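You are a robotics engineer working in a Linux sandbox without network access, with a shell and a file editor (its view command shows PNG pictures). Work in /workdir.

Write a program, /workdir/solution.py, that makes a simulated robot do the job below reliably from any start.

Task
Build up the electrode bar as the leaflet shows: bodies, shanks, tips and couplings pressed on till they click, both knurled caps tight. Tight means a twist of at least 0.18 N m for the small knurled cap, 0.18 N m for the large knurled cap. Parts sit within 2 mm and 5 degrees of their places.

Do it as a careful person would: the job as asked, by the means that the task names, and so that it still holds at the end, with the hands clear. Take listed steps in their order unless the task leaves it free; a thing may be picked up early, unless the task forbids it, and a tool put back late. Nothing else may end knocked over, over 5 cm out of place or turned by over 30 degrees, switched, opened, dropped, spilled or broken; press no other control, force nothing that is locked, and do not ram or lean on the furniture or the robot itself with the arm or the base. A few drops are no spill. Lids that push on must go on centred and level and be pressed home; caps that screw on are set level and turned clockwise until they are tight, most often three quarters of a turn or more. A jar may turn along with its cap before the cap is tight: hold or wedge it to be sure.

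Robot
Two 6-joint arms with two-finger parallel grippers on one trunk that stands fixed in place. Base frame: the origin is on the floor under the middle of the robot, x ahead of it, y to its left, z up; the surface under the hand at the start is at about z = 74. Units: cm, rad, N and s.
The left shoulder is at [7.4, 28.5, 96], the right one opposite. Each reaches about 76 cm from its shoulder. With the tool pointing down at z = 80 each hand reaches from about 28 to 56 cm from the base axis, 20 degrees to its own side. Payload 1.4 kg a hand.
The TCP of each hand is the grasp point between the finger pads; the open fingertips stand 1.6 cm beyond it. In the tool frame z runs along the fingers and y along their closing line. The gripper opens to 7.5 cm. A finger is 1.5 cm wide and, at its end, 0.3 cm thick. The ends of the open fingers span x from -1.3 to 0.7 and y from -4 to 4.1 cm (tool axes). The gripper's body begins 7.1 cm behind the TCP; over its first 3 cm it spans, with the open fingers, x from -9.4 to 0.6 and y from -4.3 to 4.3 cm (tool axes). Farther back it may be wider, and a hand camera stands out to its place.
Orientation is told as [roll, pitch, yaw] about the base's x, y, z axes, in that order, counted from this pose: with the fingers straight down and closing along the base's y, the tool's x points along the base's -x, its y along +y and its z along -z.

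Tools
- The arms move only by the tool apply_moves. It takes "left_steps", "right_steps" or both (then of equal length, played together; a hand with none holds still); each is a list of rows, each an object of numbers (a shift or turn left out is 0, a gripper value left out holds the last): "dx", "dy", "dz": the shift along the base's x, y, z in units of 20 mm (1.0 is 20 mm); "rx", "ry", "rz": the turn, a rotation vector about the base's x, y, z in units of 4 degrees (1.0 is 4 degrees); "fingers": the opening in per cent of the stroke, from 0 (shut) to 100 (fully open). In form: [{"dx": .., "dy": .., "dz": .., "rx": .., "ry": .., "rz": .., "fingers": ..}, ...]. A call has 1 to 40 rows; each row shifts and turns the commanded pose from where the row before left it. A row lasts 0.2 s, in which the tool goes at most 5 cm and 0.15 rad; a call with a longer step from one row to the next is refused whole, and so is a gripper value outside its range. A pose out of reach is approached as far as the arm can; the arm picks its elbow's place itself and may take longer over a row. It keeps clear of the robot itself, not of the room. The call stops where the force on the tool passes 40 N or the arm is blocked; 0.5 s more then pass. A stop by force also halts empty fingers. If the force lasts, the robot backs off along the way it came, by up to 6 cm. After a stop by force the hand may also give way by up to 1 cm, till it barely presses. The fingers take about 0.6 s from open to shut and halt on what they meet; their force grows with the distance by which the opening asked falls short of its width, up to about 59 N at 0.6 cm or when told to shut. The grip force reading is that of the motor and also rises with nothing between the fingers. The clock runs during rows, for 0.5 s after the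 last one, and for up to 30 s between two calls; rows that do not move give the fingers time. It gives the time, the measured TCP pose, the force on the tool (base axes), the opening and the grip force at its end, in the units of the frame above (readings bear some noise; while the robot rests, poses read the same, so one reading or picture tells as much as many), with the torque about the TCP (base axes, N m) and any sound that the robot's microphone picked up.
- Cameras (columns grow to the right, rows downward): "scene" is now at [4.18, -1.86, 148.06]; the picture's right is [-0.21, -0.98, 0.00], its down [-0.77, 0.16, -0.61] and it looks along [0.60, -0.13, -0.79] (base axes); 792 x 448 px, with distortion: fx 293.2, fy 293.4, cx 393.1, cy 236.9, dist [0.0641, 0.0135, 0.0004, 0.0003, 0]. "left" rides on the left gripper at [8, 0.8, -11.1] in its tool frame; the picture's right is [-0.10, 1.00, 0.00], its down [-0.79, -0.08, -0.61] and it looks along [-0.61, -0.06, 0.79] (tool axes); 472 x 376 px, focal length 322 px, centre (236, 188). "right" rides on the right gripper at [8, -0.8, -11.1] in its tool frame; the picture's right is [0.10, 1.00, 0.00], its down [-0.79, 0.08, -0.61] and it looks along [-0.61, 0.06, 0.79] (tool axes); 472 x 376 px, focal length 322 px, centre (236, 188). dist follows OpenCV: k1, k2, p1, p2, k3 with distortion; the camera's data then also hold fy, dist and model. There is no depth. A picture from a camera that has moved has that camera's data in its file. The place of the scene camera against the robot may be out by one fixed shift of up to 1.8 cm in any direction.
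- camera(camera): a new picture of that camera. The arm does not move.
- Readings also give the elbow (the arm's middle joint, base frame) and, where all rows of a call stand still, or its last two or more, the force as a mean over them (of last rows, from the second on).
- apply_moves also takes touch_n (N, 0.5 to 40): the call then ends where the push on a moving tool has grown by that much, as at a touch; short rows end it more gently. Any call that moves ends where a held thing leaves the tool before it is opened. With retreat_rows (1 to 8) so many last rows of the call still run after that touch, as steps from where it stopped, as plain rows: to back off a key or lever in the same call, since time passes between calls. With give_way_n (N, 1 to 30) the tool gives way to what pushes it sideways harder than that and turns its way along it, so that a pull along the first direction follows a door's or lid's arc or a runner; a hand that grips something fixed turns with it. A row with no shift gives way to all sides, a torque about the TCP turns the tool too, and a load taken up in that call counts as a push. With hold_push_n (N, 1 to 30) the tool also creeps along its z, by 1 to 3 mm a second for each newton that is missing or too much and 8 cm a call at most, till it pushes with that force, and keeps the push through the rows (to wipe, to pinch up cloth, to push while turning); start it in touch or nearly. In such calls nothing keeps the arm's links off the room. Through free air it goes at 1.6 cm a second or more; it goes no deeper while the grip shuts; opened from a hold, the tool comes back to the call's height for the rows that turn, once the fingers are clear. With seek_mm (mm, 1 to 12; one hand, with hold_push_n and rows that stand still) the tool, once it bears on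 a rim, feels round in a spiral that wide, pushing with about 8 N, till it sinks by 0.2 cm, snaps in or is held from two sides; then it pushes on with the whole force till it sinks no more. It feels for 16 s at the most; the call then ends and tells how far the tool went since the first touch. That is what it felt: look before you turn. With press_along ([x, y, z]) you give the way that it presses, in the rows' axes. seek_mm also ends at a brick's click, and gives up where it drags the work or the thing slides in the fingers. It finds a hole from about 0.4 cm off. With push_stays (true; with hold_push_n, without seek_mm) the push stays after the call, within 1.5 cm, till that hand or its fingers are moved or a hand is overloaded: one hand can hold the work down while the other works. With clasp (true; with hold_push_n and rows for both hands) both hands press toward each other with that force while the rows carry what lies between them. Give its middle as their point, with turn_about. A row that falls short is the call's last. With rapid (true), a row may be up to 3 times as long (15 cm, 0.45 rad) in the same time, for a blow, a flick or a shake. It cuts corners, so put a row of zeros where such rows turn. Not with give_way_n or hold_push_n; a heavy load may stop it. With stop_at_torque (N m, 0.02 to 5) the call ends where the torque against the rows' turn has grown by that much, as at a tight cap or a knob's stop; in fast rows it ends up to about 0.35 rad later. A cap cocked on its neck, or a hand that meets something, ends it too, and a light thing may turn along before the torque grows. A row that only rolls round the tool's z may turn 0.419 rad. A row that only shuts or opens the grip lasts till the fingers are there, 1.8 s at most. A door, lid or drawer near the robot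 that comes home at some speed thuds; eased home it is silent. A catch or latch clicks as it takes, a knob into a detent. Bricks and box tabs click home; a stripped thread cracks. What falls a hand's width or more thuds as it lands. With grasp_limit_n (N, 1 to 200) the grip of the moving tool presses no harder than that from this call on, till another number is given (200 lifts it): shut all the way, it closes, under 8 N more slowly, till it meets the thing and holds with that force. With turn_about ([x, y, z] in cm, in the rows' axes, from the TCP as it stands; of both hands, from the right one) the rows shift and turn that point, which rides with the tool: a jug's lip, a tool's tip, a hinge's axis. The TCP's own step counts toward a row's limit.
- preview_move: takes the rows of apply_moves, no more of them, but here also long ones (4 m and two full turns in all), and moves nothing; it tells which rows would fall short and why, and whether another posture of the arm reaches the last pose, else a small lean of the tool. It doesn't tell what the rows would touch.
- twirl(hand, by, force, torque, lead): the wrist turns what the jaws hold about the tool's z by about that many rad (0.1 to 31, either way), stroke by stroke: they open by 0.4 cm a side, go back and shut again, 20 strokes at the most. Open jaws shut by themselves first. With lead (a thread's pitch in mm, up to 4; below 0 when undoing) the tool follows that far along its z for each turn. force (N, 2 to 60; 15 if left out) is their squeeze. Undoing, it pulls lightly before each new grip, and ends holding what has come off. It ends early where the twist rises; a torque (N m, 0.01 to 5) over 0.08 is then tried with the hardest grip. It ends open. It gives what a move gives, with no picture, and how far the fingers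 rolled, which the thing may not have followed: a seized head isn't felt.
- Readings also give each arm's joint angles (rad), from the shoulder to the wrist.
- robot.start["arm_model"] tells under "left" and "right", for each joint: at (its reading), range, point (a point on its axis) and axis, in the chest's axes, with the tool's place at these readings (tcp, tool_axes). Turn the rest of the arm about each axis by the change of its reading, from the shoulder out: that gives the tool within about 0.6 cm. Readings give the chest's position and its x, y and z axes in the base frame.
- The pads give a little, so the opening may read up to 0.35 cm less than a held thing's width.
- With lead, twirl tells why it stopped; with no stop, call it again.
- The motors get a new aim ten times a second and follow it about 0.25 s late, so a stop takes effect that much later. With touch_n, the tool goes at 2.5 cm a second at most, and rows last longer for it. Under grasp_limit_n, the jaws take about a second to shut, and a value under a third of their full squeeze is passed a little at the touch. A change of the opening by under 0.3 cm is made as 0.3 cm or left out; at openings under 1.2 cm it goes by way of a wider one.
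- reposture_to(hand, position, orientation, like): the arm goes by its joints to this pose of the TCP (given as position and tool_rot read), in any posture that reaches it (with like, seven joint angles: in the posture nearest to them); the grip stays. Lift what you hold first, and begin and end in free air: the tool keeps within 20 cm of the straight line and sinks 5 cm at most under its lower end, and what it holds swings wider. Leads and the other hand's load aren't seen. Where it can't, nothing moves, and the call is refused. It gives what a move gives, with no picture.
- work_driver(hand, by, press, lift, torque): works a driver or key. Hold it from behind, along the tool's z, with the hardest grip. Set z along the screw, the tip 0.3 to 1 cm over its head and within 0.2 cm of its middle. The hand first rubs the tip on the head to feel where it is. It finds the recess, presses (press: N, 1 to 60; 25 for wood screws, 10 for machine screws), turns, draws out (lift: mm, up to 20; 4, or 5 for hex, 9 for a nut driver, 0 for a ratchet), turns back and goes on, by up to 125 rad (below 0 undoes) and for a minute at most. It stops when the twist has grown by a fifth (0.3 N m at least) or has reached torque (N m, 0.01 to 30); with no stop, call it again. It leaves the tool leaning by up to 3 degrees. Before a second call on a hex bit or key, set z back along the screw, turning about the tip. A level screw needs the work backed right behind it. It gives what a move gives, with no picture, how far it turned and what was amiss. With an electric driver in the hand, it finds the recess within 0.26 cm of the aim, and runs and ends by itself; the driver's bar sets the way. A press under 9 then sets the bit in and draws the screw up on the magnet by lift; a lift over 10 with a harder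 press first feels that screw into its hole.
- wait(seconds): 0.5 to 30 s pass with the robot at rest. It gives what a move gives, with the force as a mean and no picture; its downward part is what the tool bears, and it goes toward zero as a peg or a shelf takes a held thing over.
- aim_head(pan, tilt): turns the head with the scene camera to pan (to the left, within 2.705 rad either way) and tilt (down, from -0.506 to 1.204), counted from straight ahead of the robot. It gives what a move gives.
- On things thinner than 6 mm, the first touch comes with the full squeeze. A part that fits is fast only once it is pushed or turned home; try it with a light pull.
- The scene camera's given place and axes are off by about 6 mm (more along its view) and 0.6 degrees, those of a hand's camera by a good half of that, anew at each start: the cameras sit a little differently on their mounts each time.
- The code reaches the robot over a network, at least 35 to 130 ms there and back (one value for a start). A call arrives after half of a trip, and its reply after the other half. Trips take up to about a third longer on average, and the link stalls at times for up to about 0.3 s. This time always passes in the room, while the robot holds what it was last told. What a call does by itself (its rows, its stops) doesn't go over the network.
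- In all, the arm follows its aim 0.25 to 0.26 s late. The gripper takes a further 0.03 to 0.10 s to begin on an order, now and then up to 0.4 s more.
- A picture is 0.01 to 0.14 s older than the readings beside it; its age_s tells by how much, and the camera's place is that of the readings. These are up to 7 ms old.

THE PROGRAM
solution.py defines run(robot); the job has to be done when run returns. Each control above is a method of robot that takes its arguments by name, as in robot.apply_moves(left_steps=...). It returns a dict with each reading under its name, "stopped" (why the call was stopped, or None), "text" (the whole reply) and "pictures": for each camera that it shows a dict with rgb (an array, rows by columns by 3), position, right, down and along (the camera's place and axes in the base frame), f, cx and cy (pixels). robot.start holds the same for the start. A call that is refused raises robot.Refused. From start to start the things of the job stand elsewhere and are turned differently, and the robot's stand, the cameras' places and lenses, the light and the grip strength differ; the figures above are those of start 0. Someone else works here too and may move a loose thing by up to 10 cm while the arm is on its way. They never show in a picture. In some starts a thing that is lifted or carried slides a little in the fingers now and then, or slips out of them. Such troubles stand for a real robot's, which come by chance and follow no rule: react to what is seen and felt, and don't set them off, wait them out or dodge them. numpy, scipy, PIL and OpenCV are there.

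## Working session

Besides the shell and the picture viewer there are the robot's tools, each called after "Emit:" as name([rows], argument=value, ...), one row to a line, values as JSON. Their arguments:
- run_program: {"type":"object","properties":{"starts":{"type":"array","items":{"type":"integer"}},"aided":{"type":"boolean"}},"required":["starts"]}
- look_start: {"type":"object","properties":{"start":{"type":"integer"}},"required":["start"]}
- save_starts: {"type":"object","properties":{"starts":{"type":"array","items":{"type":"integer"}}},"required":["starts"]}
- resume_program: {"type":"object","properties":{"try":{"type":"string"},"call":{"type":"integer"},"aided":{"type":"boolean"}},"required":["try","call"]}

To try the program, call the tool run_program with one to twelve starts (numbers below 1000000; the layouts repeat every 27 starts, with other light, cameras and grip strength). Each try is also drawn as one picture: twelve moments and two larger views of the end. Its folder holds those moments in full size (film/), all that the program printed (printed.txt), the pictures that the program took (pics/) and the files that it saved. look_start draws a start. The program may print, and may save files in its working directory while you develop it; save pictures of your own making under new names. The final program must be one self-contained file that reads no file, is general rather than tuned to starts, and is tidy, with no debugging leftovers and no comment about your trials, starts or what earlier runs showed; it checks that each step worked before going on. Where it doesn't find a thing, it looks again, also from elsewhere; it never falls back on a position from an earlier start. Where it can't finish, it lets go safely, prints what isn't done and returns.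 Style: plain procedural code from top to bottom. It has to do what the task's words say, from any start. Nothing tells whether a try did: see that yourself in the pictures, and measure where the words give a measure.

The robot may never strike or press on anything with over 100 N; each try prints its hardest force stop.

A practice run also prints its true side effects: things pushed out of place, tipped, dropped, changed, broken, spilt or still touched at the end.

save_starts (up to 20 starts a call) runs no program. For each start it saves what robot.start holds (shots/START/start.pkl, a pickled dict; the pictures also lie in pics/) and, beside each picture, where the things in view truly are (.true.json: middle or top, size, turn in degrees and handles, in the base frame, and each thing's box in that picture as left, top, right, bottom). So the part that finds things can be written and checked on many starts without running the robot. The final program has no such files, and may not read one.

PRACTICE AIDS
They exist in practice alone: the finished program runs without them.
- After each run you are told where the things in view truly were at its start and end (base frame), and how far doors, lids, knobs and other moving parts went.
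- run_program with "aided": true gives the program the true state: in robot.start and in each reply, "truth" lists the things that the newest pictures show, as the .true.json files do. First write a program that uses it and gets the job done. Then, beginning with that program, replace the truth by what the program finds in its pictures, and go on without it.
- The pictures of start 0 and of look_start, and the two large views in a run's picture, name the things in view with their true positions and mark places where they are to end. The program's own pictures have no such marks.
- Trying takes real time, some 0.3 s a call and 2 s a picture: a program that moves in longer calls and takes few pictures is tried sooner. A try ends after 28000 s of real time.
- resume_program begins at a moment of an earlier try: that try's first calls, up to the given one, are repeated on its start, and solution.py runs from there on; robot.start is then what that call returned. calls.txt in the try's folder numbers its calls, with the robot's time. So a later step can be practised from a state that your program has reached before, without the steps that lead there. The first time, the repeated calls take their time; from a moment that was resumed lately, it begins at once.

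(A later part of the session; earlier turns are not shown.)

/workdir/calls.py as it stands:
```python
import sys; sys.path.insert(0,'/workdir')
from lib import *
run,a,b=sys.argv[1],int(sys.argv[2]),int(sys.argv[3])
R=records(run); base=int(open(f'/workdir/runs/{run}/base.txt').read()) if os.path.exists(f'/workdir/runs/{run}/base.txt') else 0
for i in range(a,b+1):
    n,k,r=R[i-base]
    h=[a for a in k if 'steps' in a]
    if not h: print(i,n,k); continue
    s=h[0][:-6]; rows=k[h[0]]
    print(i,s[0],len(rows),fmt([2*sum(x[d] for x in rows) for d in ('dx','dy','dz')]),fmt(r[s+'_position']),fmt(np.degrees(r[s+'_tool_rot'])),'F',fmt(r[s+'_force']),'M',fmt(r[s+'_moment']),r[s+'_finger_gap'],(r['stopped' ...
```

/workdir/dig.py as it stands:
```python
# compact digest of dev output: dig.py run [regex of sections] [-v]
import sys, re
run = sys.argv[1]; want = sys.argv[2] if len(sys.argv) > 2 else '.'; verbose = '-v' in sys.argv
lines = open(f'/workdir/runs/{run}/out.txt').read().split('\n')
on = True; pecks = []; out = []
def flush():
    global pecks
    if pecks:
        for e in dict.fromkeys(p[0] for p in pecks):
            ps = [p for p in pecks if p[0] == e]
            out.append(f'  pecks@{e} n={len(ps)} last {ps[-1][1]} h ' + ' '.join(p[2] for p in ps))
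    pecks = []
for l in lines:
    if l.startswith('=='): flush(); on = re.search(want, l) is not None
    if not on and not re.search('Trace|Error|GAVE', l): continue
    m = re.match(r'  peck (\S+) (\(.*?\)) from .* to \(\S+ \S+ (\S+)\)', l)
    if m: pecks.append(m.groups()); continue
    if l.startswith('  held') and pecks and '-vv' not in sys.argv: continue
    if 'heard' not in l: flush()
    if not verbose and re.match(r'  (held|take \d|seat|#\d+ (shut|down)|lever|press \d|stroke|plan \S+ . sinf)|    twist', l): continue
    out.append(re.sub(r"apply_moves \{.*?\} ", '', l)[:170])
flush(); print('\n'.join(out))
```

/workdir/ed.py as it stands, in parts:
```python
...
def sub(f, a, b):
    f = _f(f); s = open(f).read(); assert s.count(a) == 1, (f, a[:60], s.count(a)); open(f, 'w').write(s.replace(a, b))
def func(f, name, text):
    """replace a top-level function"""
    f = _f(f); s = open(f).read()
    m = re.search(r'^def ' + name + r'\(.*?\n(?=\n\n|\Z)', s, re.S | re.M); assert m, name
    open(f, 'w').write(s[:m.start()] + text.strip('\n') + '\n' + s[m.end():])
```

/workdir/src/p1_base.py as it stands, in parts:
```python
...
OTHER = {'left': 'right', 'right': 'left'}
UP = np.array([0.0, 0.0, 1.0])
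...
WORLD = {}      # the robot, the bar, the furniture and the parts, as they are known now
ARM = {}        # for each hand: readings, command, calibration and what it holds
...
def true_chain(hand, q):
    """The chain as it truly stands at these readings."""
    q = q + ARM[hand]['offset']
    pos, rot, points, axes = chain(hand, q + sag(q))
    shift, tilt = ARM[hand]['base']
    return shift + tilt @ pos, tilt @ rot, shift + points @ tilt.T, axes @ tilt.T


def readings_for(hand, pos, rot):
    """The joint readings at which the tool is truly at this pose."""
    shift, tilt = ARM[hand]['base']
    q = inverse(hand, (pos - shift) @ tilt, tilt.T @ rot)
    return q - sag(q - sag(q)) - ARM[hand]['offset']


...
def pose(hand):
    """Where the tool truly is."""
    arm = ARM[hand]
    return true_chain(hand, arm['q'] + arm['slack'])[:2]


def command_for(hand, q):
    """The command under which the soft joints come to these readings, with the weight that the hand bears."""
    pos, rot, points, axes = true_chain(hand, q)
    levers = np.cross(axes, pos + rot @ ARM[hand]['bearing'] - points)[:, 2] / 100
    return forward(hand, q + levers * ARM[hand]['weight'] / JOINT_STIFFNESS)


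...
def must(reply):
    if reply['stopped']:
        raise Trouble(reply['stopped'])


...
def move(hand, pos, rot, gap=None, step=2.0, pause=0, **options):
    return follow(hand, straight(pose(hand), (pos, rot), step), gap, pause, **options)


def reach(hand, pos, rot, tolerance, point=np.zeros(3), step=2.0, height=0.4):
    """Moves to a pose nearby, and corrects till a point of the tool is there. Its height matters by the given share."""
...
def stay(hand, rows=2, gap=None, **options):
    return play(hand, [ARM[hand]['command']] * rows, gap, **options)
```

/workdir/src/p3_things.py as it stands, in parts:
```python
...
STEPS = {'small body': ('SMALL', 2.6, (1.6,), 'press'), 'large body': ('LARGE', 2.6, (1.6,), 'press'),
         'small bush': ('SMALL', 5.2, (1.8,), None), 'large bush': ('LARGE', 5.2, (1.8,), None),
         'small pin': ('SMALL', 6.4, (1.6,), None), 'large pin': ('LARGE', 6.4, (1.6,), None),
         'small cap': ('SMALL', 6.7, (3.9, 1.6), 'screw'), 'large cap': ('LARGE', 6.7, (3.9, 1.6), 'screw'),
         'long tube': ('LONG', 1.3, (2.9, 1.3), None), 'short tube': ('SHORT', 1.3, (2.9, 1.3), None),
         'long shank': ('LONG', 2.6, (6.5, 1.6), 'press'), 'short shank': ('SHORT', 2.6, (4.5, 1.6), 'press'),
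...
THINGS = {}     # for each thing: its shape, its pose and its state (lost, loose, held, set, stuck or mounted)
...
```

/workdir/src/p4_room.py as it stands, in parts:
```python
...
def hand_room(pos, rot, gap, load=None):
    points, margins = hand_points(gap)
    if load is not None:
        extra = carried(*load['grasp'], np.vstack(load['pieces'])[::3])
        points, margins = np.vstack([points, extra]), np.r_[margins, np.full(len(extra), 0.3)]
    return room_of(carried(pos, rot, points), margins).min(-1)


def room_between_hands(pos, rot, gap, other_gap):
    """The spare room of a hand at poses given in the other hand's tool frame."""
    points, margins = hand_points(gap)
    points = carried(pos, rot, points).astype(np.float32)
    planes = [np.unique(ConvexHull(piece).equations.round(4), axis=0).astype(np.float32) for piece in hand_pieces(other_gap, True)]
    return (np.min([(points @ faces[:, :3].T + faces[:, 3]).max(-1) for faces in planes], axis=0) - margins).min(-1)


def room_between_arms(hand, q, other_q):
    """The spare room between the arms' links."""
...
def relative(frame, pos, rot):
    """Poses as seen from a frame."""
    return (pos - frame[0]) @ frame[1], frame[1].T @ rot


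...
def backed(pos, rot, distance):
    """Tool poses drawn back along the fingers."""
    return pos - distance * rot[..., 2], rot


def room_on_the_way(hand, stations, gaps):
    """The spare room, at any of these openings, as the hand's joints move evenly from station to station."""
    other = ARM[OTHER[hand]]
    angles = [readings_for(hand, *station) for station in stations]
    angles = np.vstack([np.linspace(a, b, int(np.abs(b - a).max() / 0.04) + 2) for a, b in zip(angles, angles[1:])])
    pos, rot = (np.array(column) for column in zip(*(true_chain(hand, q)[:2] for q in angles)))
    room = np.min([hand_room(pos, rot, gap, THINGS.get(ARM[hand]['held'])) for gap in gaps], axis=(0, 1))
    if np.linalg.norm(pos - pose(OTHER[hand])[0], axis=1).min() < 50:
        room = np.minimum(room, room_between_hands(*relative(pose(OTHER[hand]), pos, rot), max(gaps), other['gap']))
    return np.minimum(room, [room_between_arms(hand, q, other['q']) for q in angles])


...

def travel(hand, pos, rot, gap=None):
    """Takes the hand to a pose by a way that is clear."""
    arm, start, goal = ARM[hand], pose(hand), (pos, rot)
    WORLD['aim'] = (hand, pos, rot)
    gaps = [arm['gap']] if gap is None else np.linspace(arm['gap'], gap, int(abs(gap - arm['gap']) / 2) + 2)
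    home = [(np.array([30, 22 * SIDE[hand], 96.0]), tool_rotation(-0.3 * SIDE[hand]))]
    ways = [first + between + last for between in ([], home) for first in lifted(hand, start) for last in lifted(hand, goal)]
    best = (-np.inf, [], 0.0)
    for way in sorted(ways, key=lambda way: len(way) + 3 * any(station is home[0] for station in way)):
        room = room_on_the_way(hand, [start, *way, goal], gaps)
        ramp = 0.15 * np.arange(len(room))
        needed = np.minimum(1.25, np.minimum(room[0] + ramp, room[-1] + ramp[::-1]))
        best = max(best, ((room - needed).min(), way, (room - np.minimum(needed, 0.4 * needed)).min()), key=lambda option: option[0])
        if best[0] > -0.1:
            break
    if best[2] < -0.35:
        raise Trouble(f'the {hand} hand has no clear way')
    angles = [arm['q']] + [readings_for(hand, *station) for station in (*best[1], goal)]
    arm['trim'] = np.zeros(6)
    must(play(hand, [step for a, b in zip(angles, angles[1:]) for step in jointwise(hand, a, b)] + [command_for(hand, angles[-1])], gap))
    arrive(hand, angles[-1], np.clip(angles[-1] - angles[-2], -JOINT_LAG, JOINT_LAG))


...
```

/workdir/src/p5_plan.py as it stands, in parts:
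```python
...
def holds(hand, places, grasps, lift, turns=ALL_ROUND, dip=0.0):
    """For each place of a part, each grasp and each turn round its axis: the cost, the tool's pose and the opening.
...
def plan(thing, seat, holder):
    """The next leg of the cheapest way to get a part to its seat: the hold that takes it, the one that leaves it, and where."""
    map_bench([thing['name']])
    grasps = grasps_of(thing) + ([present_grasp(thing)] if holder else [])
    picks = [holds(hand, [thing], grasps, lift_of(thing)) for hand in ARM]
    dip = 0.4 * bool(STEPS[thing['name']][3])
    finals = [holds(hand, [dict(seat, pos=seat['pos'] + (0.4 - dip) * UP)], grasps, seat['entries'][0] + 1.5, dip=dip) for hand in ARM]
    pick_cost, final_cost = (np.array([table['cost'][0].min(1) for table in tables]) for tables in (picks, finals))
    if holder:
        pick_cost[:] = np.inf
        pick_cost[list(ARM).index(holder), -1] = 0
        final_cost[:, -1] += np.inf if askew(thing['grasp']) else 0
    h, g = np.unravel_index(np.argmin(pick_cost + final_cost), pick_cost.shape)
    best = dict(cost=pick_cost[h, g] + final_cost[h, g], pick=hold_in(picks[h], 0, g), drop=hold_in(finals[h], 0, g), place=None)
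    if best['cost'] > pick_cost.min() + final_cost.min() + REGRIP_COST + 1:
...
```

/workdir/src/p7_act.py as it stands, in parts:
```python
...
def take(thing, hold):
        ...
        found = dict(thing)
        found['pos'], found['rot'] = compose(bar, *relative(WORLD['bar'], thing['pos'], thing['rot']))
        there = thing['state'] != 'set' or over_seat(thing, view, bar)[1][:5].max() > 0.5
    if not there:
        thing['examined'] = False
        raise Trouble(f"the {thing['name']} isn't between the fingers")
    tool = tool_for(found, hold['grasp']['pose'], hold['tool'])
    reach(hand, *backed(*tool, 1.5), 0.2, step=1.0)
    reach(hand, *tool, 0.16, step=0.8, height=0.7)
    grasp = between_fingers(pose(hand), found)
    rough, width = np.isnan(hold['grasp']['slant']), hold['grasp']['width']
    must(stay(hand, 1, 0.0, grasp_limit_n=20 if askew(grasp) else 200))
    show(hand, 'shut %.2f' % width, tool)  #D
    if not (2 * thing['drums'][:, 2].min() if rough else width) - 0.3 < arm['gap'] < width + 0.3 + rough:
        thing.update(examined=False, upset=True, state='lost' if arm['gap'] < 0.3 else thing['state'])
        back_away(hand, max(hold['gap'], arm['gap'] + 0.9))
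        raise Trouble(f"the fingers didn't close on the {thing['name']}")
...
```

```bash
cd /workdir && python3 dig.py 033_start0 "short tube" -v | cut -c1-170 | head -50; sed -n 135,395p src/p3_things.py
```

```text
  resync (-0.35 -1.90 3.08 -1.21 0.11 -0.44)
left 4 (0.24 0.16 0.06 -0.85 2.39 -0.27) (-0.42 -0.32 0.28) (8.43 0.76 -10.9)
right 4 (0.22 0.07 0.46 3.33 0.24 3.29) (1.66 -0.26 0.03) (8.26 -0.40 -11.3)
bar (48.1 -10.9 74.0) (0.00 0.00 0.02) lost []
== short tube t 1039.0
  examine (43.6 15.4 77.5) fit 0.90 seen 1.00 lead 1.00 T[-0.14 0.09 0.00 t0/0] #686
  plan 0.5 r s30 l4.1 c0.3 yaw39 -> r s30 l4.1 c0.3 yaw0 
  take 0.94 0.96 (0.52 0.51 0.06) T[0.38 0.60 0.06 t1/0] #691
  #694 shut 0.70 err (-0.01 0.04 0.04) 0.2deg gap 0.54
  held 0.79 (0.06 0.01 -0.14) 1.5deg T[0.31 0.67 0.34 t2/0] #696
  plan 0.5 r sinf l0.0 c0.3 yaw48 -> r sinf l0.0 c0.5 yaw0 
  seat (0.04 -0.08 -0.02) (-0.03 -0.01)
  held 0.77 (0.01 0.00 -0.04) 0.2deg T[0.39 0.04 -0.17 t1/2] #699
  pecks@2.9 n=1 last (0.04 -0.08) h 1.76
  pecks@1.3 n=1 last (0.04 -0.08) h 0.27
  in (0.16 -0.00 -0.13) F (-0.70 -0.40 5.10)
   !! #709 t=1083.6 ['stopped in row 4 (right hand): the force on the tool passed its limit at 40 N (the readings are from after the stop); the commanded pose is now the 
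  left T[0.08 0.13 -0.00 t0/0]
  check (0.79 0.95 0.80 0.76 0.74 0.71 0.64 0.62 0.63 0.55 0.62 0.53) 0.81 (0.00 -0.02 -0.01) T[0.08 0.13 -0.00 t0/0] #711
        neutral = (0.2 - np.hypot(np.maximum(u - 0.25, 0), v)) / 0.08
        olive = np.minimum(tint(-66, -30, 0.18), (0.7 - size) / 0.1)
        brass = np.minimum(tint(-75, -25, 0.33), 0.4)
        white = np.minimum(neutral, np.minimum((u - 0.12) / 0.06, (light + 0.2) / 0.25))
        pale = np.where(np.minimum(neutral, u - 0.12) > 0, light, -1.0).astype(np.float32)
        narrow = pale - cv2.morphologyEx(pale, cv2.MORPH_OPEN, np.ones((29, 29), np.uint8))
        dark = np.minimum(neutral, np.minimum((2.5 * u - light - 0.65) / 0.2, (-0.12 - light) / 0.12))
        thin = cv2.morphologyEx(light.astype(np.float32), cv2.MORPH_BLACKHAT, cv2.getStructuringElement(cv2.MORPH_ELLIPSE, (17, 17)))
        thin = np.minimum(neutral + 0.5, (thin - np.maximum(0.4 * cv2.dilate(thin, np.ones((5, 5))), 0.2)) / 0.15)
        holder = THINGS['black holder']
        on_dark = grown(paint(np.zeros(u.shape, np.uint8), view, bar_pieces() + pieces_of(holder) * (holder['state'] != 'lost')), 3)
        view['colours'] = dict(
            ceramic=np.where(on_dark, thin, np.maximum(thin, dark)),
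            beige=np.minimum(np.minimum(neutral, (u - 0.12) / 0.06), np.minimum((narrow - 0.2) / 0.15, (light + 0.6) / 0.25)),
            copper=np.max([tint(-54, -14, 0.36), olive, np.minimum(white, np.minimum((light - 0.4) / 0.1, 0.4))], axis=0),
            yellow=tint(-90, -54, 0.36), red=np.maximum(tint(-18, 12, 0.6), brass), blue=np.maximum(tint(70, 140, 0.22), brass),
            dark=dark, white=white,
            bench=np.minimum((0.14 - u) / 0.05, (0.14 - np.abs(v)) / 0.05))
    return np.clip(view['colours'][colour], -1, 1).astype(np.float32)


def behind_blocks(points, eye):
    """Which points the bar or a holder hides."""
    boxes = [(WORLD['bar'], np.r_[-BAR_HALF, 0], np.r_[BAR_HALF, BAR_TOP])]
    boxes += [((box['pos'], box['rot']), -box['half'], box['half']) for box in map(THINGS.get, HOLDERS) if box['state'] != 'lost']
    return np.any([hidden_by_box((points - pos) @ rot, (eye - pos) @ rot, low, high) for (pos, rot), low, high in boxes], axis=0)


def clutter(view, thing):
    """The pixels where the thing can't be told from what else is known, and those where parts or blocks may hide it."""
    alike, parts, blocks = arm_mask(view), *np.zeros((2, *view['image'].shape[:2]), np.uint8)
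    bar, plate = bar_pieces()
    paint(alike if thing['colour'] == 'copper' else blocks, view, [bar])
    if thing['colour'] == 'dark':
        alike |= paint(np.zeros_like(blocks), view, [plate]) & ~blocks
    for known in THINGS.values():
        if known['name'] != thing['name'] and known['state'] != 'lost':
            same = known['colour'] in (thing['colour'], 'white' if thing['colour'] in ('dark', 'beige') else '') or known['name'] == 'leaflet'
            paint(alike if same else blocks if known['name'] in HOLDERS else parts, view, pieces_of(known))
    return grown(alike, 2), grown(parts, 1), grown(blocks, 1)


def outline(view, thing):
    """Points along the thing's outline in a picture, their pixels and their outward normals."""
    hulls = []
    for piece in pieces_of(thing):
        corners = piece[cv2.convexHull(project(view, piece).astype(np.float32), returnPoints=False).ravel()]
        pixels = project(view, corners)
        sides = np.roll(pixels, -1, 0) - pixels
        hulls.append((corners, pixels, unit(sides[:, ::-1] * [1, -1]), np.r_[0, np.cumsum(np.linalg.norm(sides, axis=1))]))
    spacing = max(2.0, sum(hull[3][-1] for hull in hulls) / 200)
    found = []
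    for corners, _, normals, run in hulls:
        where = np.interp(np.arange(spacing / 2, run[-1], spacing), run, np.arange(len(run)))
        side = where.astype(int)
        points = corners[side] + (where % 1)[:, None] * (np.roll(corners, -1, 0) - corners)[side]
        pixels = project(view, points)
        beyond = pixels + 1.2 * normals[side]
        free = np.all([((beyond[:, None] - hull[1]) * hull[2]).sum(2).max(1) > 0 for hull in hulls], axis=0)
        found.append((points[free], pixels[free], normals[side][free]))
    return [np.concatenate(column) for column in zip(*found)]


def refine(thing, view, prior, reaches=(0.6, 0.4, 0.25, 0.15, 0.15), mask=None):
    """Moves a copy of the thing till its outline fits. It gets the share of edges that agree, and that was in view."""
    thing, start = dict(thing, fit=0.0, seen=0.0), thing
    if not in_picture(view, middle_of(thing), thing['extent'] / 2):
        return thing
    image = 20 * evidence(view, thing['colour'])[..., None]
    if mask is None:
        alike, parts, blocks = clutter(view, thing)
        mask = alike | parts | blocks * (thing['colour'] not in ('ceramic', 'beige'))
    grain = max(0.08, thing['extent'] / 60)
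    for reach in reaches:
        middle = middle_of(thing)
        points, pixels, normals = outline(view, thing)
        seen = unmasked(mask, pixels) & ('half' in thing or ~behind_blocks(points, view['pos']))
        if seen.sum() < 8:
            return dict(start, fit=0.0, seen=0.0)
        scale = max(1.0, grain * view['f'] / np.linalg.norm(middle - view['pos']))
        shifts, strengths = find_edges(image, pixels[seen], normals[seen], round(scale * reach / 0.08), -np.ones((seen.sum(), 1)))
        slopes = edge_slopes(view, points[seen], normals[seen], middle)
        step, information, fit = robust_step(slopes / scale, shifts / scale, strengths, reach / 0.08, prior, change_of(start, thing))
        thing = dict(changed(thing, step), fit=fit, seen=seen.mean(), information=information)
    return thing


def sharpen(thing, view, prior, start, mask):
    """Fits a thing that is nearly right to the picture's plain edges, which are finer than those of its colour."""
    for reach in (4, 3, 2, 2):
        points, pixels, normals = outline(view, thing)
        seen = unmasked(mask, pixels) & ~behind_blocks(points, view['pos'])
        if seen.sum() < 8:
            return dict(thing, fit=0.0, seen=0.0)
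        shifts, strengths = find_edges(view['image'], pixels[seen], normals[seen], reach, np.zeros((seen.sum(), 3)))
        slopes = edge_slopes(view, points[seen], normals[seen], middle_of(thing))
        step, _, fit = robust_step(slopes, shifts, strengths, reach, prior, change_of(start, thing))
        thing = dict(changed(thing, step), fit=fit, seen=seen.mean())
    return thing


def change_of(thing, moved):
    return np.r_[middle_of(moved) - middle_of(thing), turn_vector(moved['rot'] @ thing['rot'].T)]


def changed(thing, step):
    return placed(thing, middle_of(thing) + step[:3], turn(step[3:]) @ thing['rot'], thing['sunk'])


def in_picture(view, point, radius=0.0):
    depth = (point - view['pos']) @ view['rot'][:, 2]
    return depth > 5 and (np.abs(project(view, point) - view['centre']) < view['centre'] + radius * view['f'] / depth).all()


def resting_prior(thing, height, aside=2.0):
    """How freely a thing at rest may differ from its guessed pose, given how well its height and its place are known."""
    tilt = 0.005 if thing['rot'][2, 2] > 0.8 and not thing['sunk'] else height / 4
    return spread(aside, aside, height, tilt, tilt, 0.15 * aside)


def weighed(view, thing):
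    """The evidence for the thing, without what else is known."""
    alike, parts, blocks = clutter(view, thing)
    image = evidence(view, thing['colour'])
    return np.where(parts | blocks, np.maximum(image, 0), image) * (alike == 0)


def in_reach(points, distance):
    return (points[..., 0] > 22) & (np.hypot(points[..., 0] - 6, np.abs(points[..., 1]) - 30) < distance)


def seeds(view, image, thing, height):
    """The places on the bench where patches of the picture could be the thing."""
    patches = cv2.morphologyEx((image > 0.45).astype(np.uint8), cv2.MORPH_CLOSE, np.ones((3, 3), np.uint8))
    count, labels, stats, _ = cv2.connectedComponentsWithStats(patches)
    depth = cv2.blur(patches.astype(np.float32), (2 * int(thing['extent']) + 3,) * 2)
    for label in np.flatnonzero(stats[:, 4] > 12)[1:]:
        rows, columns = np.nonzero(labels == label)
        weights = depth[rows, columns] ** 4
        place = at_height(view, np.array([columns @ weights, rows @ weights]) / weights.sum(), height)
        area = stats[label, 4] * (np.linalg.norm(place - view['pos']) / view['f']) ** 2
        if 0.03 < area / thing['extent'] ** 2 < 8 and in_reach(place, 90 if 'half' in thing else 74):
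            yield place


def best_rest(thing, seed, views, images):
    """The thing in that resting pose near a seed in which it covers most evidence. That area is its merit."""
    cell = max(0.2, thing['extent'] / 30)
    shift, half = 14, int(0.65 * thing['extent'] / cell) + 6
    grid = np.stack(np.meshgrid(*[np.arange(-half - shift, half + shift + 1) * cell] * 2, [0.0]), -1)[:, :, 0] + seed
    maps = []
    for view, image in zip(views, images):
        if in_picture(view, seed):
            pixels = project(view, grid)
            maps.append((view, sample(image, pixels) * unmasked(np.zeros(image.shape), pixels)))
    maps = sorted(maps, key=lambda pair: -np.abs(pair[1][half:-half, half:-half]).sum())[:3]
    best = dict(thing, merit=0.0)
    for rot, height in thing['rests'] if maps else ():
        usual = (rot[2, 2] > 0.8) == stands(thing) and 'tube' not in thing['name']
        if not (usual or thing['upset']):
            continue
        guess, score = placed(thing, np.r_[seed[:2], TABLE + height], rot), 0
        for view, flat in maps:
            stencil, down = np.zeros((8 * half + 4,) * 2, np.uint8), view['pos'][2] - seed[2]
            for piece in pieces_of(guess):
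                cast = view['pos'] + (piece - view['pos']) * down / np.maximum(view['pos'][2] - piece[:, 2:], 1) - seed
                cv2.fillConvexPoly(stencil, cv2.convexHull(np.rint(32 * (cast[:, :2] / cell + half) + 12).astype(np.int32)), 255, shift=3)
            stencil = cv2.resize(stencil, None, fx=0.25, fy=0.25, interpolation=cv2.INTER_AREA).astype(np.float32) / 255
            cover = cv2.matchTemplate(flat, stencil, cv2.TM_CCORR)
            score = score + (0.9 * cv2.dilate(cover, np.ones((3, 3))) + 0.1 * cover) * cell ** 2 * down / np.linalg.norm(view['pos'] - seed) / len(maps)
        score *= 1 if usual else 0.7
        row, column = np.unravel_index(np.argmax(score), score.shape)
        if score[row, column] > best['merit']:
            best = dict(guess, merit=score[row, column], pos=guess['pos'] + cell * np.array([column - shift, row - shift, 0]))
    return dict(best, fit=None)


def fuse(thing, views, height):
    """Fits a thing at rest in each picture, and weighs the results."""
    matrix, vector, fits = resting_prior(thing, height), np.zeros(6), [(0.0, 1e-3)]
    for view in views:
        found = refine(thing, view, resting_prior(thing, min(height, 0.15)))
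        fits.append((found['fit'], found['seen']))
        if found['fit'] > 0.45 and found['seen'] > 0.3:
            ray = np.r_[middle_of(found) - view['pos'], 0, 0, 0]
            noise = np.diag([(0.006 * np.linalg.norm(ray)) ** 2] * 3 + [0.01 ** 2] * 3) + np.outer(ray, ray) * 0.06 ** 2
            weight = np.linalg.inv(np.linalg.inv(found['information'] + spread(9, 9, 9, 2, 2, 2)) + noise)
            matrix, vector = matrix + weight, vector + weight @ change_of(thing, found)
    fit, seen = np.transpose(fits)
    return dict(changed(thing, np.linalg.solve(matrix, vector)), fit=fit @ seen ** 2 / (seen @ seen), seen=seen.max())


def near_blocks(points):
    """Whether any of these points is over or beside the bar's plate or a holder."""
    areas = [(WORLD['bar'], PLATE_HALF)] + [((THINGS[name]['pos'], THINGS[name]['rot']), THINGS[name]['half'][:2]) for name in HOLDERS]
    return any((np.abs(((points - pos) @ rot)[..., :2]) < half + 0.8).all(-1).any() for (pos, rot), half in areas)


def settle(thing, views):
    """Refines a thing that was just found. It may lie on a block, and either way round."""
    along = thing['pos'] + np.outer(np.linspace(0, 2, 5), thing['rot'] @ thing['middle'])
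    height = 0.5 if 'drums' in thing and not thing['sunk'] and near_blocks(along) else 0.05
    found = dict(fuse(thing, views, height), lead=1.0)
    if len(thing['pieces']) > 1 and abs(thing['rot'][2, 2]) < 0.5:
        back = fuse(placed(found, middle_of(found), found['rot'] @ about(0, np.pi)), views, height)
        found = dict(back if back['fit'] > found['fit'] else found, lead=abs(back['fit'] - found['fit']))
    return found


def in_holder(tubes):
    """The tubes in their holes of the black holder, which may stand either way round."""
    holder = THINGS['black holder']
    for tube, way in product(tubes, (1, -1) if holder['state'] != 'lost' else ()):
        foot = np.r_[holder['pos'][:2] + way * holder['rot'][:2, :2] @ TUBE_HOLES[tube['name']], TABLE + TUBE_FOOT]
        yield dict(tube, pos=foot, rot=np.eye(3), sunk=HOLDER_TOP - TUBE_FOOT, merit=50.0, fit=None)


def standing(pins, views, images):
    """The pins at the places where most pictures show a thin, dark upright."""
    votes = weights = 0
    for view, image in zip(views, images):
        image = cv2.dilate(image, np.ones((3, 3)))
        for level in np.arange(0.9, 4.2, 0.6):
            places = bench_grid(TABLE + level, 0.3)
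            vote = laid_out(view, image, places) * (np.linalg.norm(places - view['pos'], axis=-1) < 50)
            votes, weights = votes + vote, weights + np.abs(vote)
    votes = cv2.blur(votes / (weights + 6), (2, 2)) * in_reach(places, 74)
    ring = cv2.circle(np.zeros((11, 11), np.uint8), (5, 5), 5, 1)
    votes -= 0.7 * cv2.dilate(votes, ring)
    for _ in range(6):
        best = np.unravel_index(np.argmax(votes), votes.shape)
        for pin, foot in product(pins, (0, PLATE_TOP) if near_blocks(places[best]) else (0,)):
            yield dict(pin, pos=np.r_[places[best][:2], TABLE + foot], rot=np.eye(3), sunk=0.0, merit=5 * votes[best], fit=None)
        votes[np.linalg.norm(places - places[best], axis=-1) < 2] = -1


def search(names, views):
    """Looks for lost things in these pictures, the plainest first."""
    for colour in dict.fromkeys(THINGS[name]['colour'] for name in names):
        guesses = {}
        while lost := [THINGS[name] for name in names if THINGS[name]['state'] == 'lost' and THINGS[name]['colour'] == colour]:
            images = [weighed(view, lost[0]) for view in views]
            height = TABLE + lost[0]['rests'][-1][1]
            for guess in in_holder(lost) if colour == 'beige' else standing(lost, views, images) if colour == 'ceramic' else ():
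                guesses.setdefault((guess['name'], *guess['pos']), guess)
            for place in [place for view, image in zip(views, images) for place in seeds(view, image, lost[0], height)]:
                for thing in lost:
                    if all(np.linalg.norm(place - key[1:]) > 1.8 for key in guesses if key[0] == thing['name']):
                        guesses[(thing['name'], *place)] = best_rest(thing, place, views, images)
            while guesses:
                key = max(guesses, key=lambda key: guesses[key]['merit'])
                found = guesses[key]
                if found['merit'] <= 0.2 or found['fit'] is not None:
                    break
                found = settle(found, views)
                guesses[key] = dict(found, merit=found['merit'] * found['fit'] ** 2 * (found['fit'] > 0.5 and found['seen'] > 0.4))
            if not guesses or found['merit'] <= 0.2:
                break
            THINGS[found['name']].update(found, state='loose', examined=False)
            guesses = {key: guess for key, guess in guesses.items() if key[0] != found['name']
                       and np.linalg.norm(middle_of(guess) - middle_of(found)) > (guess['extent'] + found['extent']) / 2 + 1}
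```

```bash
cd /workdir && python3 calls.py 033_start0 703 712 | cut -c1-330; cat dev_x1.py | head -150; cat dev_m.py
```

```text
703 r 9 (-0.36 0.00 -2.26) (47.5 -19.8 82.5) (-0.86 -35.6 3.21) F (0.20 0.60 0.90) M (0.00 -0.01 -0.02) 0.54 
704 r 2 (0.21 0.17 0.54) (47.5 -19.7 82.5) (-0.97 -35.6 3.44) F (1.90 0.90 -0.60) M (-0.02 -0.02 0.02) 0.54 
705 r 9 (-0.23 -0.07 -2.15) (47.6 -19.7 81.0) (-1.03 -35.8 3.32) F (0.00 0.20 1.30) M (0.00 0.06 0.04) 0.54 
706 r 3 (-0.02 0.10 -0.81) (47.7 -19.6 80.6) (-0.97 -35.9 3.32) F (-0.70 -0.40 5.10) M (-0.01 0.20 0.05) 0.54 
707 r 2 (0.23 0.02 0.60) (47.7 -19.5 80.7) (-1.38 -35.9 4.01) F (-0.30 -0.50 -3.30) M (0.05 -0.01 0.06) 0.54 
708 r 1 (0.00 0.00 0.00) (47.7 -19.6 80.7) (-1.72 -35.9 4.18) F (-1.20 -0.50 -0.10) M (0.01 0.01 0.04) 1.06 
709 r 4 (-2.02 0.03 3.17) (47.6 -19.6 80.8) (-1.60 -38.4 4.07) F (-0.80 -0.30 -0.90) M (0.18 -0.10 0.12) 1.06 stopped in row 4 (right hand):
710 camera {'camera': 'right'}
711 camera {'camera': 'right'}
712 r 16 (-28.3 -29.6 19.3) (19.1 -49.1 100.3) (-1.60 -3.04 -25.5) F (-1.80 4.90 -4.50) M (-0.07 0.00 -0.07) 1.06 


def save(tag):
    import pickle
    pickle.dump((WORLD['robot'].n, {k: v for k, v in WORLD.items() if k not in ('robot', 'heights')}, ARM, THINGS), open(f"state_{tag.replace(' ', '_')}.pkl", 'wb')); open('saved.txt', 'a').write(f"{tag} {WORLD['robot'].n}\n")
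def load(robot, path):
    import pickle
    n, w, a, t = pickle.load(open(path, 'rb')); WORLD.update(w, robot=robot); ARM.update(upgraded(a)); THINGS.update(t); robot.n = n; open('base.txt', 'w').write(str(n))
    for name, thing in THINGS.items(): thing.update(SHAPES[name])
    for name in STEPS:
        if THINGS[name]['state'] in ('mounted', 'set'): THINGS[name].update(seat_of(name))
    WORLD.setdefault('clicks', 0); WORLD.setdefault('popped', False); WORLD.setdefault('failed', []); WORLD.setdefault('sweeps', 0); note(robot.start); map_bench()
def fmt(v): return '(' + ' '.join(('%.2f' % x if abs(x) < 9.9 else '%.1f' % x) for x in np.ravel(v)) + ')'
def show(hand, tag, target=None):
    p, r = pose(hand); a = ARM[hand]
    print(f"  #{WORLD['robot'].n}", tag, fmt(p) if target is None else 'err ' + fmt(p - target[0]) + ' %.1fdeg' % np.degrees(np.linalg.norm(turn_vector(r @ target[1].T))), 'gap', a['gap'])
def true_of(name):
    w = name.split()
    return [t for t in WORLD['robot'].truth or [] if t['name'].split()[-1] == w[-1] and (w[-1] == 'tip' or t['name'].split()[0] == w[0])]
def off_truth(thing):
    c = true_of(thing['name']); m = middle_of(thing)
    if not c: return ''
    u = min(c, key=lambda u: np.linalg.norm(u['centre'] - m))
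    return 'T[%s t%.0f/%d]' % (' '.join('%.2f' % x for x in m - u['centre']), np.degrees(angle_between(thing['rot'][:, 2], UP)), u['tilt'])
def snap(view, thing, half=4.0, size=240):
    import os
    os.makedirs('snap', exist_ok=True)
    m = middle_of(thing); c = project(view, m); r = max(half, .7 * thing['extent']) * view['f'] / np.linalg.norm(m - view['pos']); k = size / (2 * r)
    M = np.array([[-k, 0, size / 2 + k * c[0]], [0, -k, size / 2 + k * c[1]]])
    im = cv2.warpAffine(np.clip(view['image'], 0, 255).astype(np.uint8), M, (size, size), flags=cv2.INTER_CUBIC)
    for p in outline(view, thing)[1]: cv2.circle(im, tuple(int(round(x)) for x in M @ np.r_[p, 1]), 0, (255, 0, 255), 1)
    cv2.imwrite('snap/%04d.png' % WORLD['robot'].n, im[..., ::-1])
    import pickle
    pickle.dump(({k: v for k, v in view.items() if k not in ('image', 'colours')}, {k: v for k, v in WORLD.items() if k not in ('robot', 'heights')}, ARM, THINGS, thing, WORLD['robot'].truth), open('snap/%04d.pkl' % WORLD['robot'].n, 'wb'))
    return '#%d' % WORLD['robot'].n
def described(leg):
    def d(h): return '%s s%.0f l%.1f c%.1f yaw%.0f' % (h['hand'][0], np.degrees(h['grasp']['slant']), h['grasp']['level'], h['cost'], np.degrees(np.arctan2(-h['tool'][1][1, 0], -h['tool'][1][0, 0])))
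    return '%.1f %s -> %s %s' % (leg['cost'], d(leg['pick']), d(leg['drop']), '' if leg['place'] is None else fmt(middle_of(leg['place'])))
def report():
    for h, a in ARM.items(): print(h, len(a['sightings']), fmt(np.degrees(a['offset'])), fmt(np.degrees(turn_vector(a['base'][1])[:2])), fmt(a['mount'][0]))
    print('bar', fmt(WORLD['bar'][0]), fmt(np.degrees(turn_vector(WORLD['bar'][1]))), 'lost', lost_things())
def x_do(names):
    for name in names:
        print('==', name, 't', WORLD['robot'].t)
        mount(THINGS[name])
        save(name)
def force_command(hand, q, F, point, M=np.zeros(3)):
    pos, rot, points, axes = true_chain(hand, q)
    tau = np.cross(axes, point - points) @ np.asarray(F, float) / 100 + axes @ M
    return forward(hand, q + tau / JOINT_STIFFNESS)
def load_at(robot, run, n):
    import pickle
    view, w, a, t, thing, truth = pickle.load(open(f'/workdir/runs/{run}/snap/{n:04d}.pkl', 'rb'))
    WORLD.update(w, robot=robot); ARM.update(upgraded(a)); THINGS.update(t); robot.n = n; open('base.txt', 'w').write(str(n))
    for name, x in THINGS.items(): x.update(SHAPES[name])
    WORLD.setdefault('failed', []); WORLD.setdefault('sweeps', 0)
    note(robot.start); map_bench()
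def final():
    if 'bar' not in WORLD: return
    view = photograph('scene'); save('end')
    print('== end t', WORLD['robot'].t, 'clicks', WORLD['clicks'])
    for name in STEPS: print('  end', name, off_truth(seat_of(name)))
def upgraded(a):
    for arm in a.values():
        if 'base' not in arm: arm['base'] = (arm['shift'], np.eye(3))
    return a
def reach2(hand, pos, rot, tolerance, point, step, later, gain, n=6):
    arm = ARM[hand]
    for i in range(n):
        must(move(hand, pos, rot, step=later if i else step, pause=1))
        now = pose(hand)
        if np.linalg.norm((now[0] - pos + (now[1] - rot) @ point) * [1, 1, 0.4]) < tolerance:
            break
        arm['trim'] = np.clip(arm['trim'] + gain * (readings_for(hand, pos, rot) - arm['q'] - arm['slack']), -0.02, 0.02)
    return i + 1
def main(robot):
    load_at(robot, '028_start7', 328)
    hand = 'right'; arm = ARM[hand]
    p0, r0 = pose(hand); p0 = p0 + 1.5 * UP
    pt = THINGS['large bush']['grasp'][0]
    rng = np.random.default_rng(1)
    for first, later, gain, down, up in ((0.8, 0.8, 0.5, 0.25, 0.8), (0.1, 0.05, 0.5, 0.1, 0.2), (0.15, 0.1, 0.3, 0.15, 0.3)):
        A, B, N = [], [], []
        for i in range(10):
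            p = p0 + rng.uniform(-.2, .2, 3) * [1, 1, 0]
            N.append(reach2(hand, p, r0, 0.08, pt, first, later, gain))
            now = pose(hand); A.append(now[0] - p + (now[1] - r0) @ pt)
            move(hand, p - 0.6 * UP, r0, step=down, pause=1)
            now = pose(hand); B.append(now[0] - p + (now[1] - r0) @ pt)
            arm['trim'] = np.zeros(6) if first > 0.5 else arm['trim']
            move(hand, *raised(pose(hand), 0.6), step=up, pause=1)
        print(first, later, gain, 'n', np.mean(N), 'above', fmt(np.mean(A, 0)), fmt(np.std(A, 0)), 'down', fmt(np.mean(B, 0)), fmt(np.std(B, 0)))
```

```bash
cd /workdir && grep -n "BAR_TOP\b.*=\|^HOLES\|^BAR_\|^PLATE" src/p2_cam.py | head; sed -n '/^def hand_pieces/,/^def arm_mask/p' src/p2_cam.py; python3 calls.py 033_start0 690 702 | cut -c1-200; cat lib.py | head -120
```

```text
211:BAR_HALF = np.array([2.4, 15.66])
212:BAR_TOP = 4.2
213:PLATE_HALF = np.array([4.83, 16.52])
214:PLATE_TOP = 0.8
215:HOLES = {'IN': (13.8, 0.5), 'LONG': (9.2, 0.81), 'SMALL': (3.2, 0.81),
245:BAR_EDGES = bar_edge_table()
def hand_pieces(gap, with_camera):
    """The gripper as convex pieces in its tool frame."""
    tip = np.array([[0.45, 0, 1.6], [-0.65, 0, 1.6], [0.45, 0.3, 1.6], [-0.65, 0.3, 1.6]])
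    knee = np.array([[0.62, 0, -1.2], [-3.1, 0, -1.2], [0.62, 0.76, -1.2], [-3.1, 0.76, -1.2]])
    root = np.array([[0.7, 0, -5.8], [-7.4, 0, -5.8], [0.7, 2.7, -5.8], [-7.4, 2.7, -5.8]])
    foot = box_corners((-9.4, 0, -9), (0.3, 2.7, -7.2))
    pieces = [(np.vstack(pair) + [0, gap / 2, 0]) * [1, s, 1]
              for pair in ((tip, knee), (knee, root), (root, foot)) for s in (1, -1)]
    pieces += [box_corners((-9.4, -5.2, -11), (0.3, 5.2, -7.2)), box_corners((-9.4, -3.3, -9), (0.9, 3.3, -6.5))]
    if with_camera:
        camera = box_corners((-0.95, -1.75, -0.95), (0.95, 1.75, 0.95)) @ about(1, 0.66) + [8.9, 0, -11.85]
        pieces += [box_corners((-7.6, -3.2, -27), (-1.1, 3.2, -11)), box_corners((-1, -1.2, -12.8), (8, 1.2, -11.4)), camera]
    return pieces


def arm_mask(view, margin=2):
690 r 5 (0.08 0.10 0.13) (41.4 15.3 83.3) (-0.92 -33.6 41.9) F (-2.30 -2.70 0.60) M (0.01 -0.02 0.01) 2.05 
691 camera {'camera': 'right'}
692 r 4 (1.35 1.04 -1.68) (42.6 16.2 81.6) (0.52 -33.8 41.0) F (-2.50 -4.30 0.40) M (0.00 0.01 -0.02) 2.05 
693 r 3 (0.61 0.43 -1.30) (43.2 16.8 80.3) (0.57 -34.0 40.9) F (-7.10 -9.80 1.20) M (0.02 -0.02 -0.01) 2.05 
694 r 1 (0.00 0.00 0.00) (43.3 16.8 80.4) (0.52 -34.0 40.9) F (-2.70 -3.50 -0.40) M (0.01 -0.03 -0.03) 0.54 
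695 r 8 (-0.09 0.28 5.14) (43.2 16.8 84.5) (0.29 -34.0 41.3) F (-0.30 -0.80 -1.70) M (0.04 -0.01 0.00) 0.54 
696 camera {'camera': 'right'}
697 r 13 (4.15 -36.6 0.06) (47.4 -19.4 85.4) (-1.38 -35.9 4.01) F (3.20 2.20 1.20) M (-0.04 0.03 0.01) 0.54 
698 r 2 (0.04 -0.07 -0.20) (47.3 -19.5 85.1) (-1.43 -35.5 3.72) F (-1.90 -0.70 -0.20) M (0.02 -0.02 0.04) 0.54 
699 camera {'camera': 'right'}
700 r 5 (-0.12 -0.15 -1.43) (47.4 -19.7 83.9) (-0.80 -35.7 3.21) F (-0.10 0.40 0.20) M (-0.06 0.04 -0.05) 0.54 
701 r 4 (0.40 -0.00 0.85) (47.4 -19.8 84.0) (-0.92 -35.5 3.21) F (-0.70 -0.70 -1.50) M (0.03 0.00 -0.06) 0.54 
702 r 3 (0.05 -0.01 0.03) (47.6 -19.8 84.2) (-0.92 -35.7 3.21) F (0.70 0.50 -1.60) M (0.01 0.01 -0.05) 0.54 
# offline helpers: load the sources and replay logs
import glob, pickle, json, os, sys
import numpy as np, cv2
np.set_printoptions(precision=2, suppress=True, linewidth=200)
for _f in sorted(glob.glob('/workdir/src/p*.py')):
    exec(compile(open(_f).read(), _f, 'exec'))
def records(run):
    out = []
    with open(f'/workdir/runs/{run}/log.pkl', 'rb') as f:
        while True:
            try: out.append(pickle.load(f))
            except EOFError: return out
def reset(start):
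    ARM.clear(); WORLD.clear(); WORLD['clicks'] = 0; WORLD['popped'] = False
    for hand in SIDE:
        ARM[hand] = dict(offset=np.zeros(6), base=(np.zeros(3), np.eye(3)), slack=np.zeros(6), mount=nominal_mount(hand), sightings=[], calibrated=False, held=None)
    note(start)
    for hand in SIDE: ARM[hand]['command'] = ARM[hand]['read']
def layout(n):
    things = {}
    for f in glob.glob(f'/workdir/shots/{n}/pics/*.true.json'):
        for t in json.load(open(f))['things']: things[(t['name'], tuple(t['centre']))] = t
    return list(things.values())
def montage(tiles, cols, path):
    H = max(t.shape[0] for t in tiles); W = max(t.shape[1] for t in tiles)
    tiles = [np.pad(np.clip(t, 0, 255).astype(np.uint8), ((0, H - t.shape[0]), (0, W - t.shape[1]), (0, 0))) for t in tiles]
    while len(tiles) % cols: tiles.append(tiles[0] * 0)
    cv2.imwrite(path, np.vstack([np.hstack(tiles[i:i + cols]) for i in range(0, len(tiles), cols)])[..., ::-1])
def replay_survey(run, hands=('right', 'left')):
    R = records(run); reset(R[0][2]); views = []
    for hand in SIDE: fit_mount(hand, [make_view(hand, R[0][2]['pictures'][hand])])
    for i, (name, k, r) in enumerate(R[1:], 1):
        note(r)
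        if name != 'camera': continue
        v = make_view(k['camera'], r['pictures'][k['camera']]); v['n'] = i; v['raw'] = r['pictures'][k['camera']]['rgb']; views.append(v)
        if v['name'] == 'scene': find_bar(v); continue
        if v['name'] not in hands: continue
        own = [u for u in views if u['name'] == v['name']]
        if len(own) <= 4:
            sight_bar(v, arm_mask(v, 6)); calibrate()
            if len(own) == 4: fit_mount(v['name'], own); ARM[v['name']]['calibrated'] = True; calibrate()
    for v in views: place_view(v)
    return views
def part_axis(t):
    a, b = np.radians(t['yaw']), np.radians(t['tilt'])
    return np.array([-np.cos(a) * np.sin(b), -np.sin(a) * np.sin(b), np.cos(b)])
def fresh_things():
    THINGS.clear()
    for name, shape in SHAPES.items(): THINGS[name] = dict(shape, name=name, state='lost', pos=np.zeros(3), rot=np.eye(3), sunk=0.0)
def short_name(n):
    w = n.split()
    return 'tip' if w[-1] == 'tip' else w[0] + ' ' + w[-1]
def drawn(view, things=None, k=1):
    im = cv2.resize(np.clip(view.get('raw', view['image']), 0, 255).astype(np.uint8), None, fx=k, fy=k, interpolation=cv2.INTER_CUBIC)
    for t in things if things is not None else THINGS.values():
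        if t['state'] == 'lost' or not in_picture(view, middle_of(t), 5): continue
        px = (outline(view, t)[1] + .5) * k - .5
        for p in px: cv2.circle(im, (int(round(p[0])), int(round(p[1]))), 0, (255, 0, 255), 1)
    return im if view['name'] == 'scene' else np.ascontiguousarray(im[::-1, ::-1])
def compare(truth):
    for t in THINGS.values():
        c = [u for u in truth if short_name(u['name']) == short_name(t['name'])]
        if t['state'] == 'lost': print(f"{t['name']:14s} LOST", [u['centre'] for u in c]); continue
        m = middle_of(t); u = min(c, key=lambda u: np.linalg.norm(u['centre'] - m)) if c else None
        print(f"{t['name']:14s} {m} fit {t['fit']:.2f} seen {t['seen']:.2f} axis {t['rot'][:,2]}", '' if u is None else f"err {m - u['centre']} dir {t['rot'][:,2] @ part_axis(u):.2f}")
def replay006(n, skip=1):
    L = pickle.load(open(f'/workdir/runs/006_start{n}/log.pkl', 'rb')); S = pickle.load(open(f'/workdir/shots/{n}/start.pkl', 'rb'))
    reset(S); views = []
    WORLD['bar'] = (np.array([46.8, -12, 74.]), about(2, -0.03))
    for d in L:
        note(d['r'])
        v = make_view(d['cam'], d['pic']); v['raw'] = d['pic']['rgb']; views.append(v)
    views = [v for v in views if v['name'] != 'scene']
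    for h in SIDE: fit_mount(h, [v for v in views if v['name'] == h][::3])
    for v in views[::skip]:
        place_view(v); c = sight_bar(v, arm_mask(v, 6)); v['cam'] = c; calibrate()
        if len(ARM[v['name']]['sightings']) >= 4: ARM[v['name']]['calibrated'] = True
    for v in views: place_view(v)
    return views
def true_thing(t):
    name = short_name(t['name']); name = 'first tip' if name == 'tip' else name
    if 'holder' in name: return None
    ax = part_axis(t) * (-1 if name == 'long shank' else 1)
    return placed(dict(SHAPES[name], name=name, state='loose'), np.array(t['centre']), axis_frame(ax), 2.2 if 'tube' in name else 0.0)
def closeup(view, thing, half=4.0, size=200, ev=False):
    m = middle_of(thing); c = project(view, m); r = half * view['f'] / np.linalg.norm(m - view['pos']); k = size / (2 * r)
    M = np.array([[-k, 0, size / 2 + k * c[0]], [0, -k, size / 2 + k * c[1]]])
    src = np.clip(view.get('raw', view['image']), 0, 255).astype(np.uint8) if not ev else np.dstack([(127 + 127 * weighed(view, thing)).astype(np.uint8)] * 3)
    im = cv2.warpAffine(src, M, (size, size), flags=cv2.INTER_CUBIC)
    for p in outline(view, thing)[1]: cv2.circle(im, tuple(int(round(x)) for x in M @ np.r_[p, 1]), 0, (255, 0, 255), 1)
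    cv2.putText(im, '%s %.2f' % (thing['name'], thing.get('fit', 0)), (2, 10), 0, .4, (255, 255, 0), 1)
    return im
exec(open('/workdir/dev_x1.py').read())
class _R: truth = None; n = 0; t = 0
def load_snap(run, n):
    view, w, a, t, thing, truth = pickle.load(open(f'/workdir/runs/{run}/snap/{n:04d}.pkl', 'rb'))
    WORLD.clear(); ARM.clear(); THINGS.clear(); WORLD.update(w, robot=_R); ARM.update(upgraded(a)); THINGS.update(t); _R.truth = truth; _R.n = n
    for name, x in THINGS.items(): x.update(SHAPES[name])
    thing.update(SHAPES[thing['name']])
    R = _cache.setdefault(run, None) or records(run); _cache[run] = R
    base = int(open(f'/workdir/runs/{run}/base.txt').read()) if os.path.exists(f'/workdir/runs/{run}/base.txt') else 0
    i = n - base
    while R[i][0] != 'camera': i -= 1
    view['raw'] = R[i][2]['pictures'][view['name']]['rgb']; view['image'] = cv2.GaussianBlur(view['raw'].astype(np.float32), (0, 0), 0.6)
    return view, thing
_cache = {}
def with_bar(view, camera, k=2, things=()):
    im = cv2.resize(view['raw'], None, fx=k, fy=k, interpolation=cv2.INTER_CUBIC)
    for p in (project(camera, BAR_EDGES[0]) + .5) * k - .5: cv2.circle(im, (int(round(p[0])), int(round(p[1]))), 1, (0, 255, 255), -1)
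    for t in things:
        for p in (outline(view, t)[1] + .5) * k - .5: cv2.circle(im, (int(round(p[0])), int(round(p[1]))), 0, (255, 0, 255), 1)
    return np.ascontiguousarray(im[::-1, ::-1])
def survey_views(run):
    R = records(run)
    n, w, a, t = pickle.load(open(f'/workdir/runs/{run}/state_survey.pkl', 'rb'))
    reset(R[0][2]); WORLD.update(w, robot=_R); THINGS.clear(); THINGS.update(t); WORLD['clicks'] = 0
    upgraded(a)
    for h in a: ARM[h].update({k: a[h][k] for k in ('offset', 'base', 'mount')})
    for name, x in THINGS.items(): x.update(SHAPES[name]); x.setdefault('upset', False)
    views = []
```

```bash
cd /workdir && cat ed.py && python3 - <<'E'
from ed import *
sub('p4', '''    """Takes the hand to a pose by a way that is clear."""
    arm, start, goal = ARM[hand], pose(hand), (pos, rot)
    WORLD['aim'] = (hand, pos, rot)
    gaps = [arm['gap']] if gap is None else np.linspace(arm['gap'], gap, int(abs(gap - arm['gap']) / 2) + 2)
''', '''    """Takes the hand to a pose by a way that is clear."""
    WORLD['aim'] = (hand, pos, rot)
    if gap is not None and abs(gap - ARM[hand]['gap']) > 0.3:
        set_fingers(hand, gap)
    arm, start, goal = ARM[hand], pose(hand), (pos, rot)
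''')
sub('p4', "room_on_the_way(hand, [start, *way, goal], gaps)", "room_on_the_way(hand, [start, *way, goal])")
sub('p4', " + [command_for(hand, angles[-1])], gap))", " + [command_for(hand, angles[-1])]))")
func('p4', 'room_on_the_way', '''def room_on_the_way(hand, stations):
    """The spare room as the hand's joints move evenly from station to station."""
    arm, other = ARM[hand], ARM[OTHER[hand]]
    angles = [readings_for(hand, *station) for station in stations]
    angles = np.vstack([np.linspace(a, b, int(np.abs(b - a).max() / 0.04) + 2) for a, b in zip(angles, angles[1:])])
    pos, rot = (np.array(column) for column in zip(*(true_chain(hand, q)[:2] for q in angles)))
    room = hand_room(pos, rot, arm['gap'], THINGS.get(arm['held'])).min(0)
    if np.linalg.norm(pos - pose(OTHER[hand])[0], axis=1).min() < 50:
        room = np.minimum(room, room_between_hands(*relative(pose(OTHER[hand]), pos, rot), arm['gap'], other['gap']))
    return np.minimum(room, [room_between_arms(hand, q, other['q']) for q in angles])
''')
sub('p4', '''def travel(hand''', '''def set_fingers(hand, gap):
    """Opens or shuts an empty hand, after drawing it back till the fingers have room for that."""
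    gaps = np.linspace(ARM[hand]['gap'], gap, 6)
    for _ in range(4):
        if min(hand_room(*pose(hand), between)[0] for between in gaps) > 0.5:
            break
        must(move(hand, *backed(*pose(hand), 1.8), step=1.0))
    must(stay(hand, 1, gap))


def travel(hand''')
sub('p5', '''    dip = 0.4 * bool(STEPS[thing['name']][3])
    finals = [holds(hand, [dict(seat, pos=seat['pos'] + (0.4 - dip) * UP)]''', '''    dip = 0.9 if 'tube' in thing['name'] else 0.4 * bool(STEPS[thing['name']][3])
    finals = [holds(hand, [dict(seat, pos=seat['pos'] + max(0.4 - dip, 0) * UP)]''')
sub('p7', "reach(hand, *tool, 0.16, step=0.8, height=0.7)", "reach(hand, *tool, 0.16, step=0.4, height=0.7)")
E
cat tmp/bench3.py; grep -n "travel(" src/*.py | wc -l
```

```text
import glob, re
def _f(f):
    return glob.glob('/workdir/src/' + f + '*')[0] if f.startswith('p') else f
def sub(f, a, b):
    f = _f(f); s = open(f).read(); assert s.count(a) == 1, (f, a[:60], s.count(a)); open(f, 'w').write(s.replace(a, b))
def func(f, name, text):
    """replace a top-level function"""
    f = _f(f); s = open(f).read()
    m = re.search(r'^def ' + name + r'\(.*?\n(?=\n\n|\Z)', s, re.S | re.M); assert m, name
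    open(f, 'w').write(s[:m.start()] + text.strip('\n') + '\n' + s[m.end():])
import sys; sys.path.insert(0,'/workdir'); sys.path.insert(0,'/workdir/tmp')
from why import *
for run in sys.argv[1:]:
    prep(run); print(run,'bar',fmt(WORLD['bar'][0][:2])); t0=time.time()
    for n in STEPS:
        t=THINGS[n]
        if t['state']!='lost':
            leg=plan(t,seat_of(n),None)
            if leg['cost']>9 or np.isnan(leg['pick'].get('grasp',{}).get('slant',0)): print('    ',f"{n} {fmt(middle_of(t))} {described(leg) if np.isfinite(leg['cost']) else 'INF'}")
        t.update(seat_of(n),state='mounted')
        if STEPS[n][3]=='press' and pressing_hold(t)['cost']>8: print('    ',f"{n} press {pressing_hold(t)['cost']:.1f}")
        if STEPS[n][3]=='screw' and turning_hold(t)[0]['cost']>6: print('    ',f"{n} turn {turning_hold(t)[0]['cost']:.1f}")
    print('    ',round(time.time()-t0),'s')
6
```

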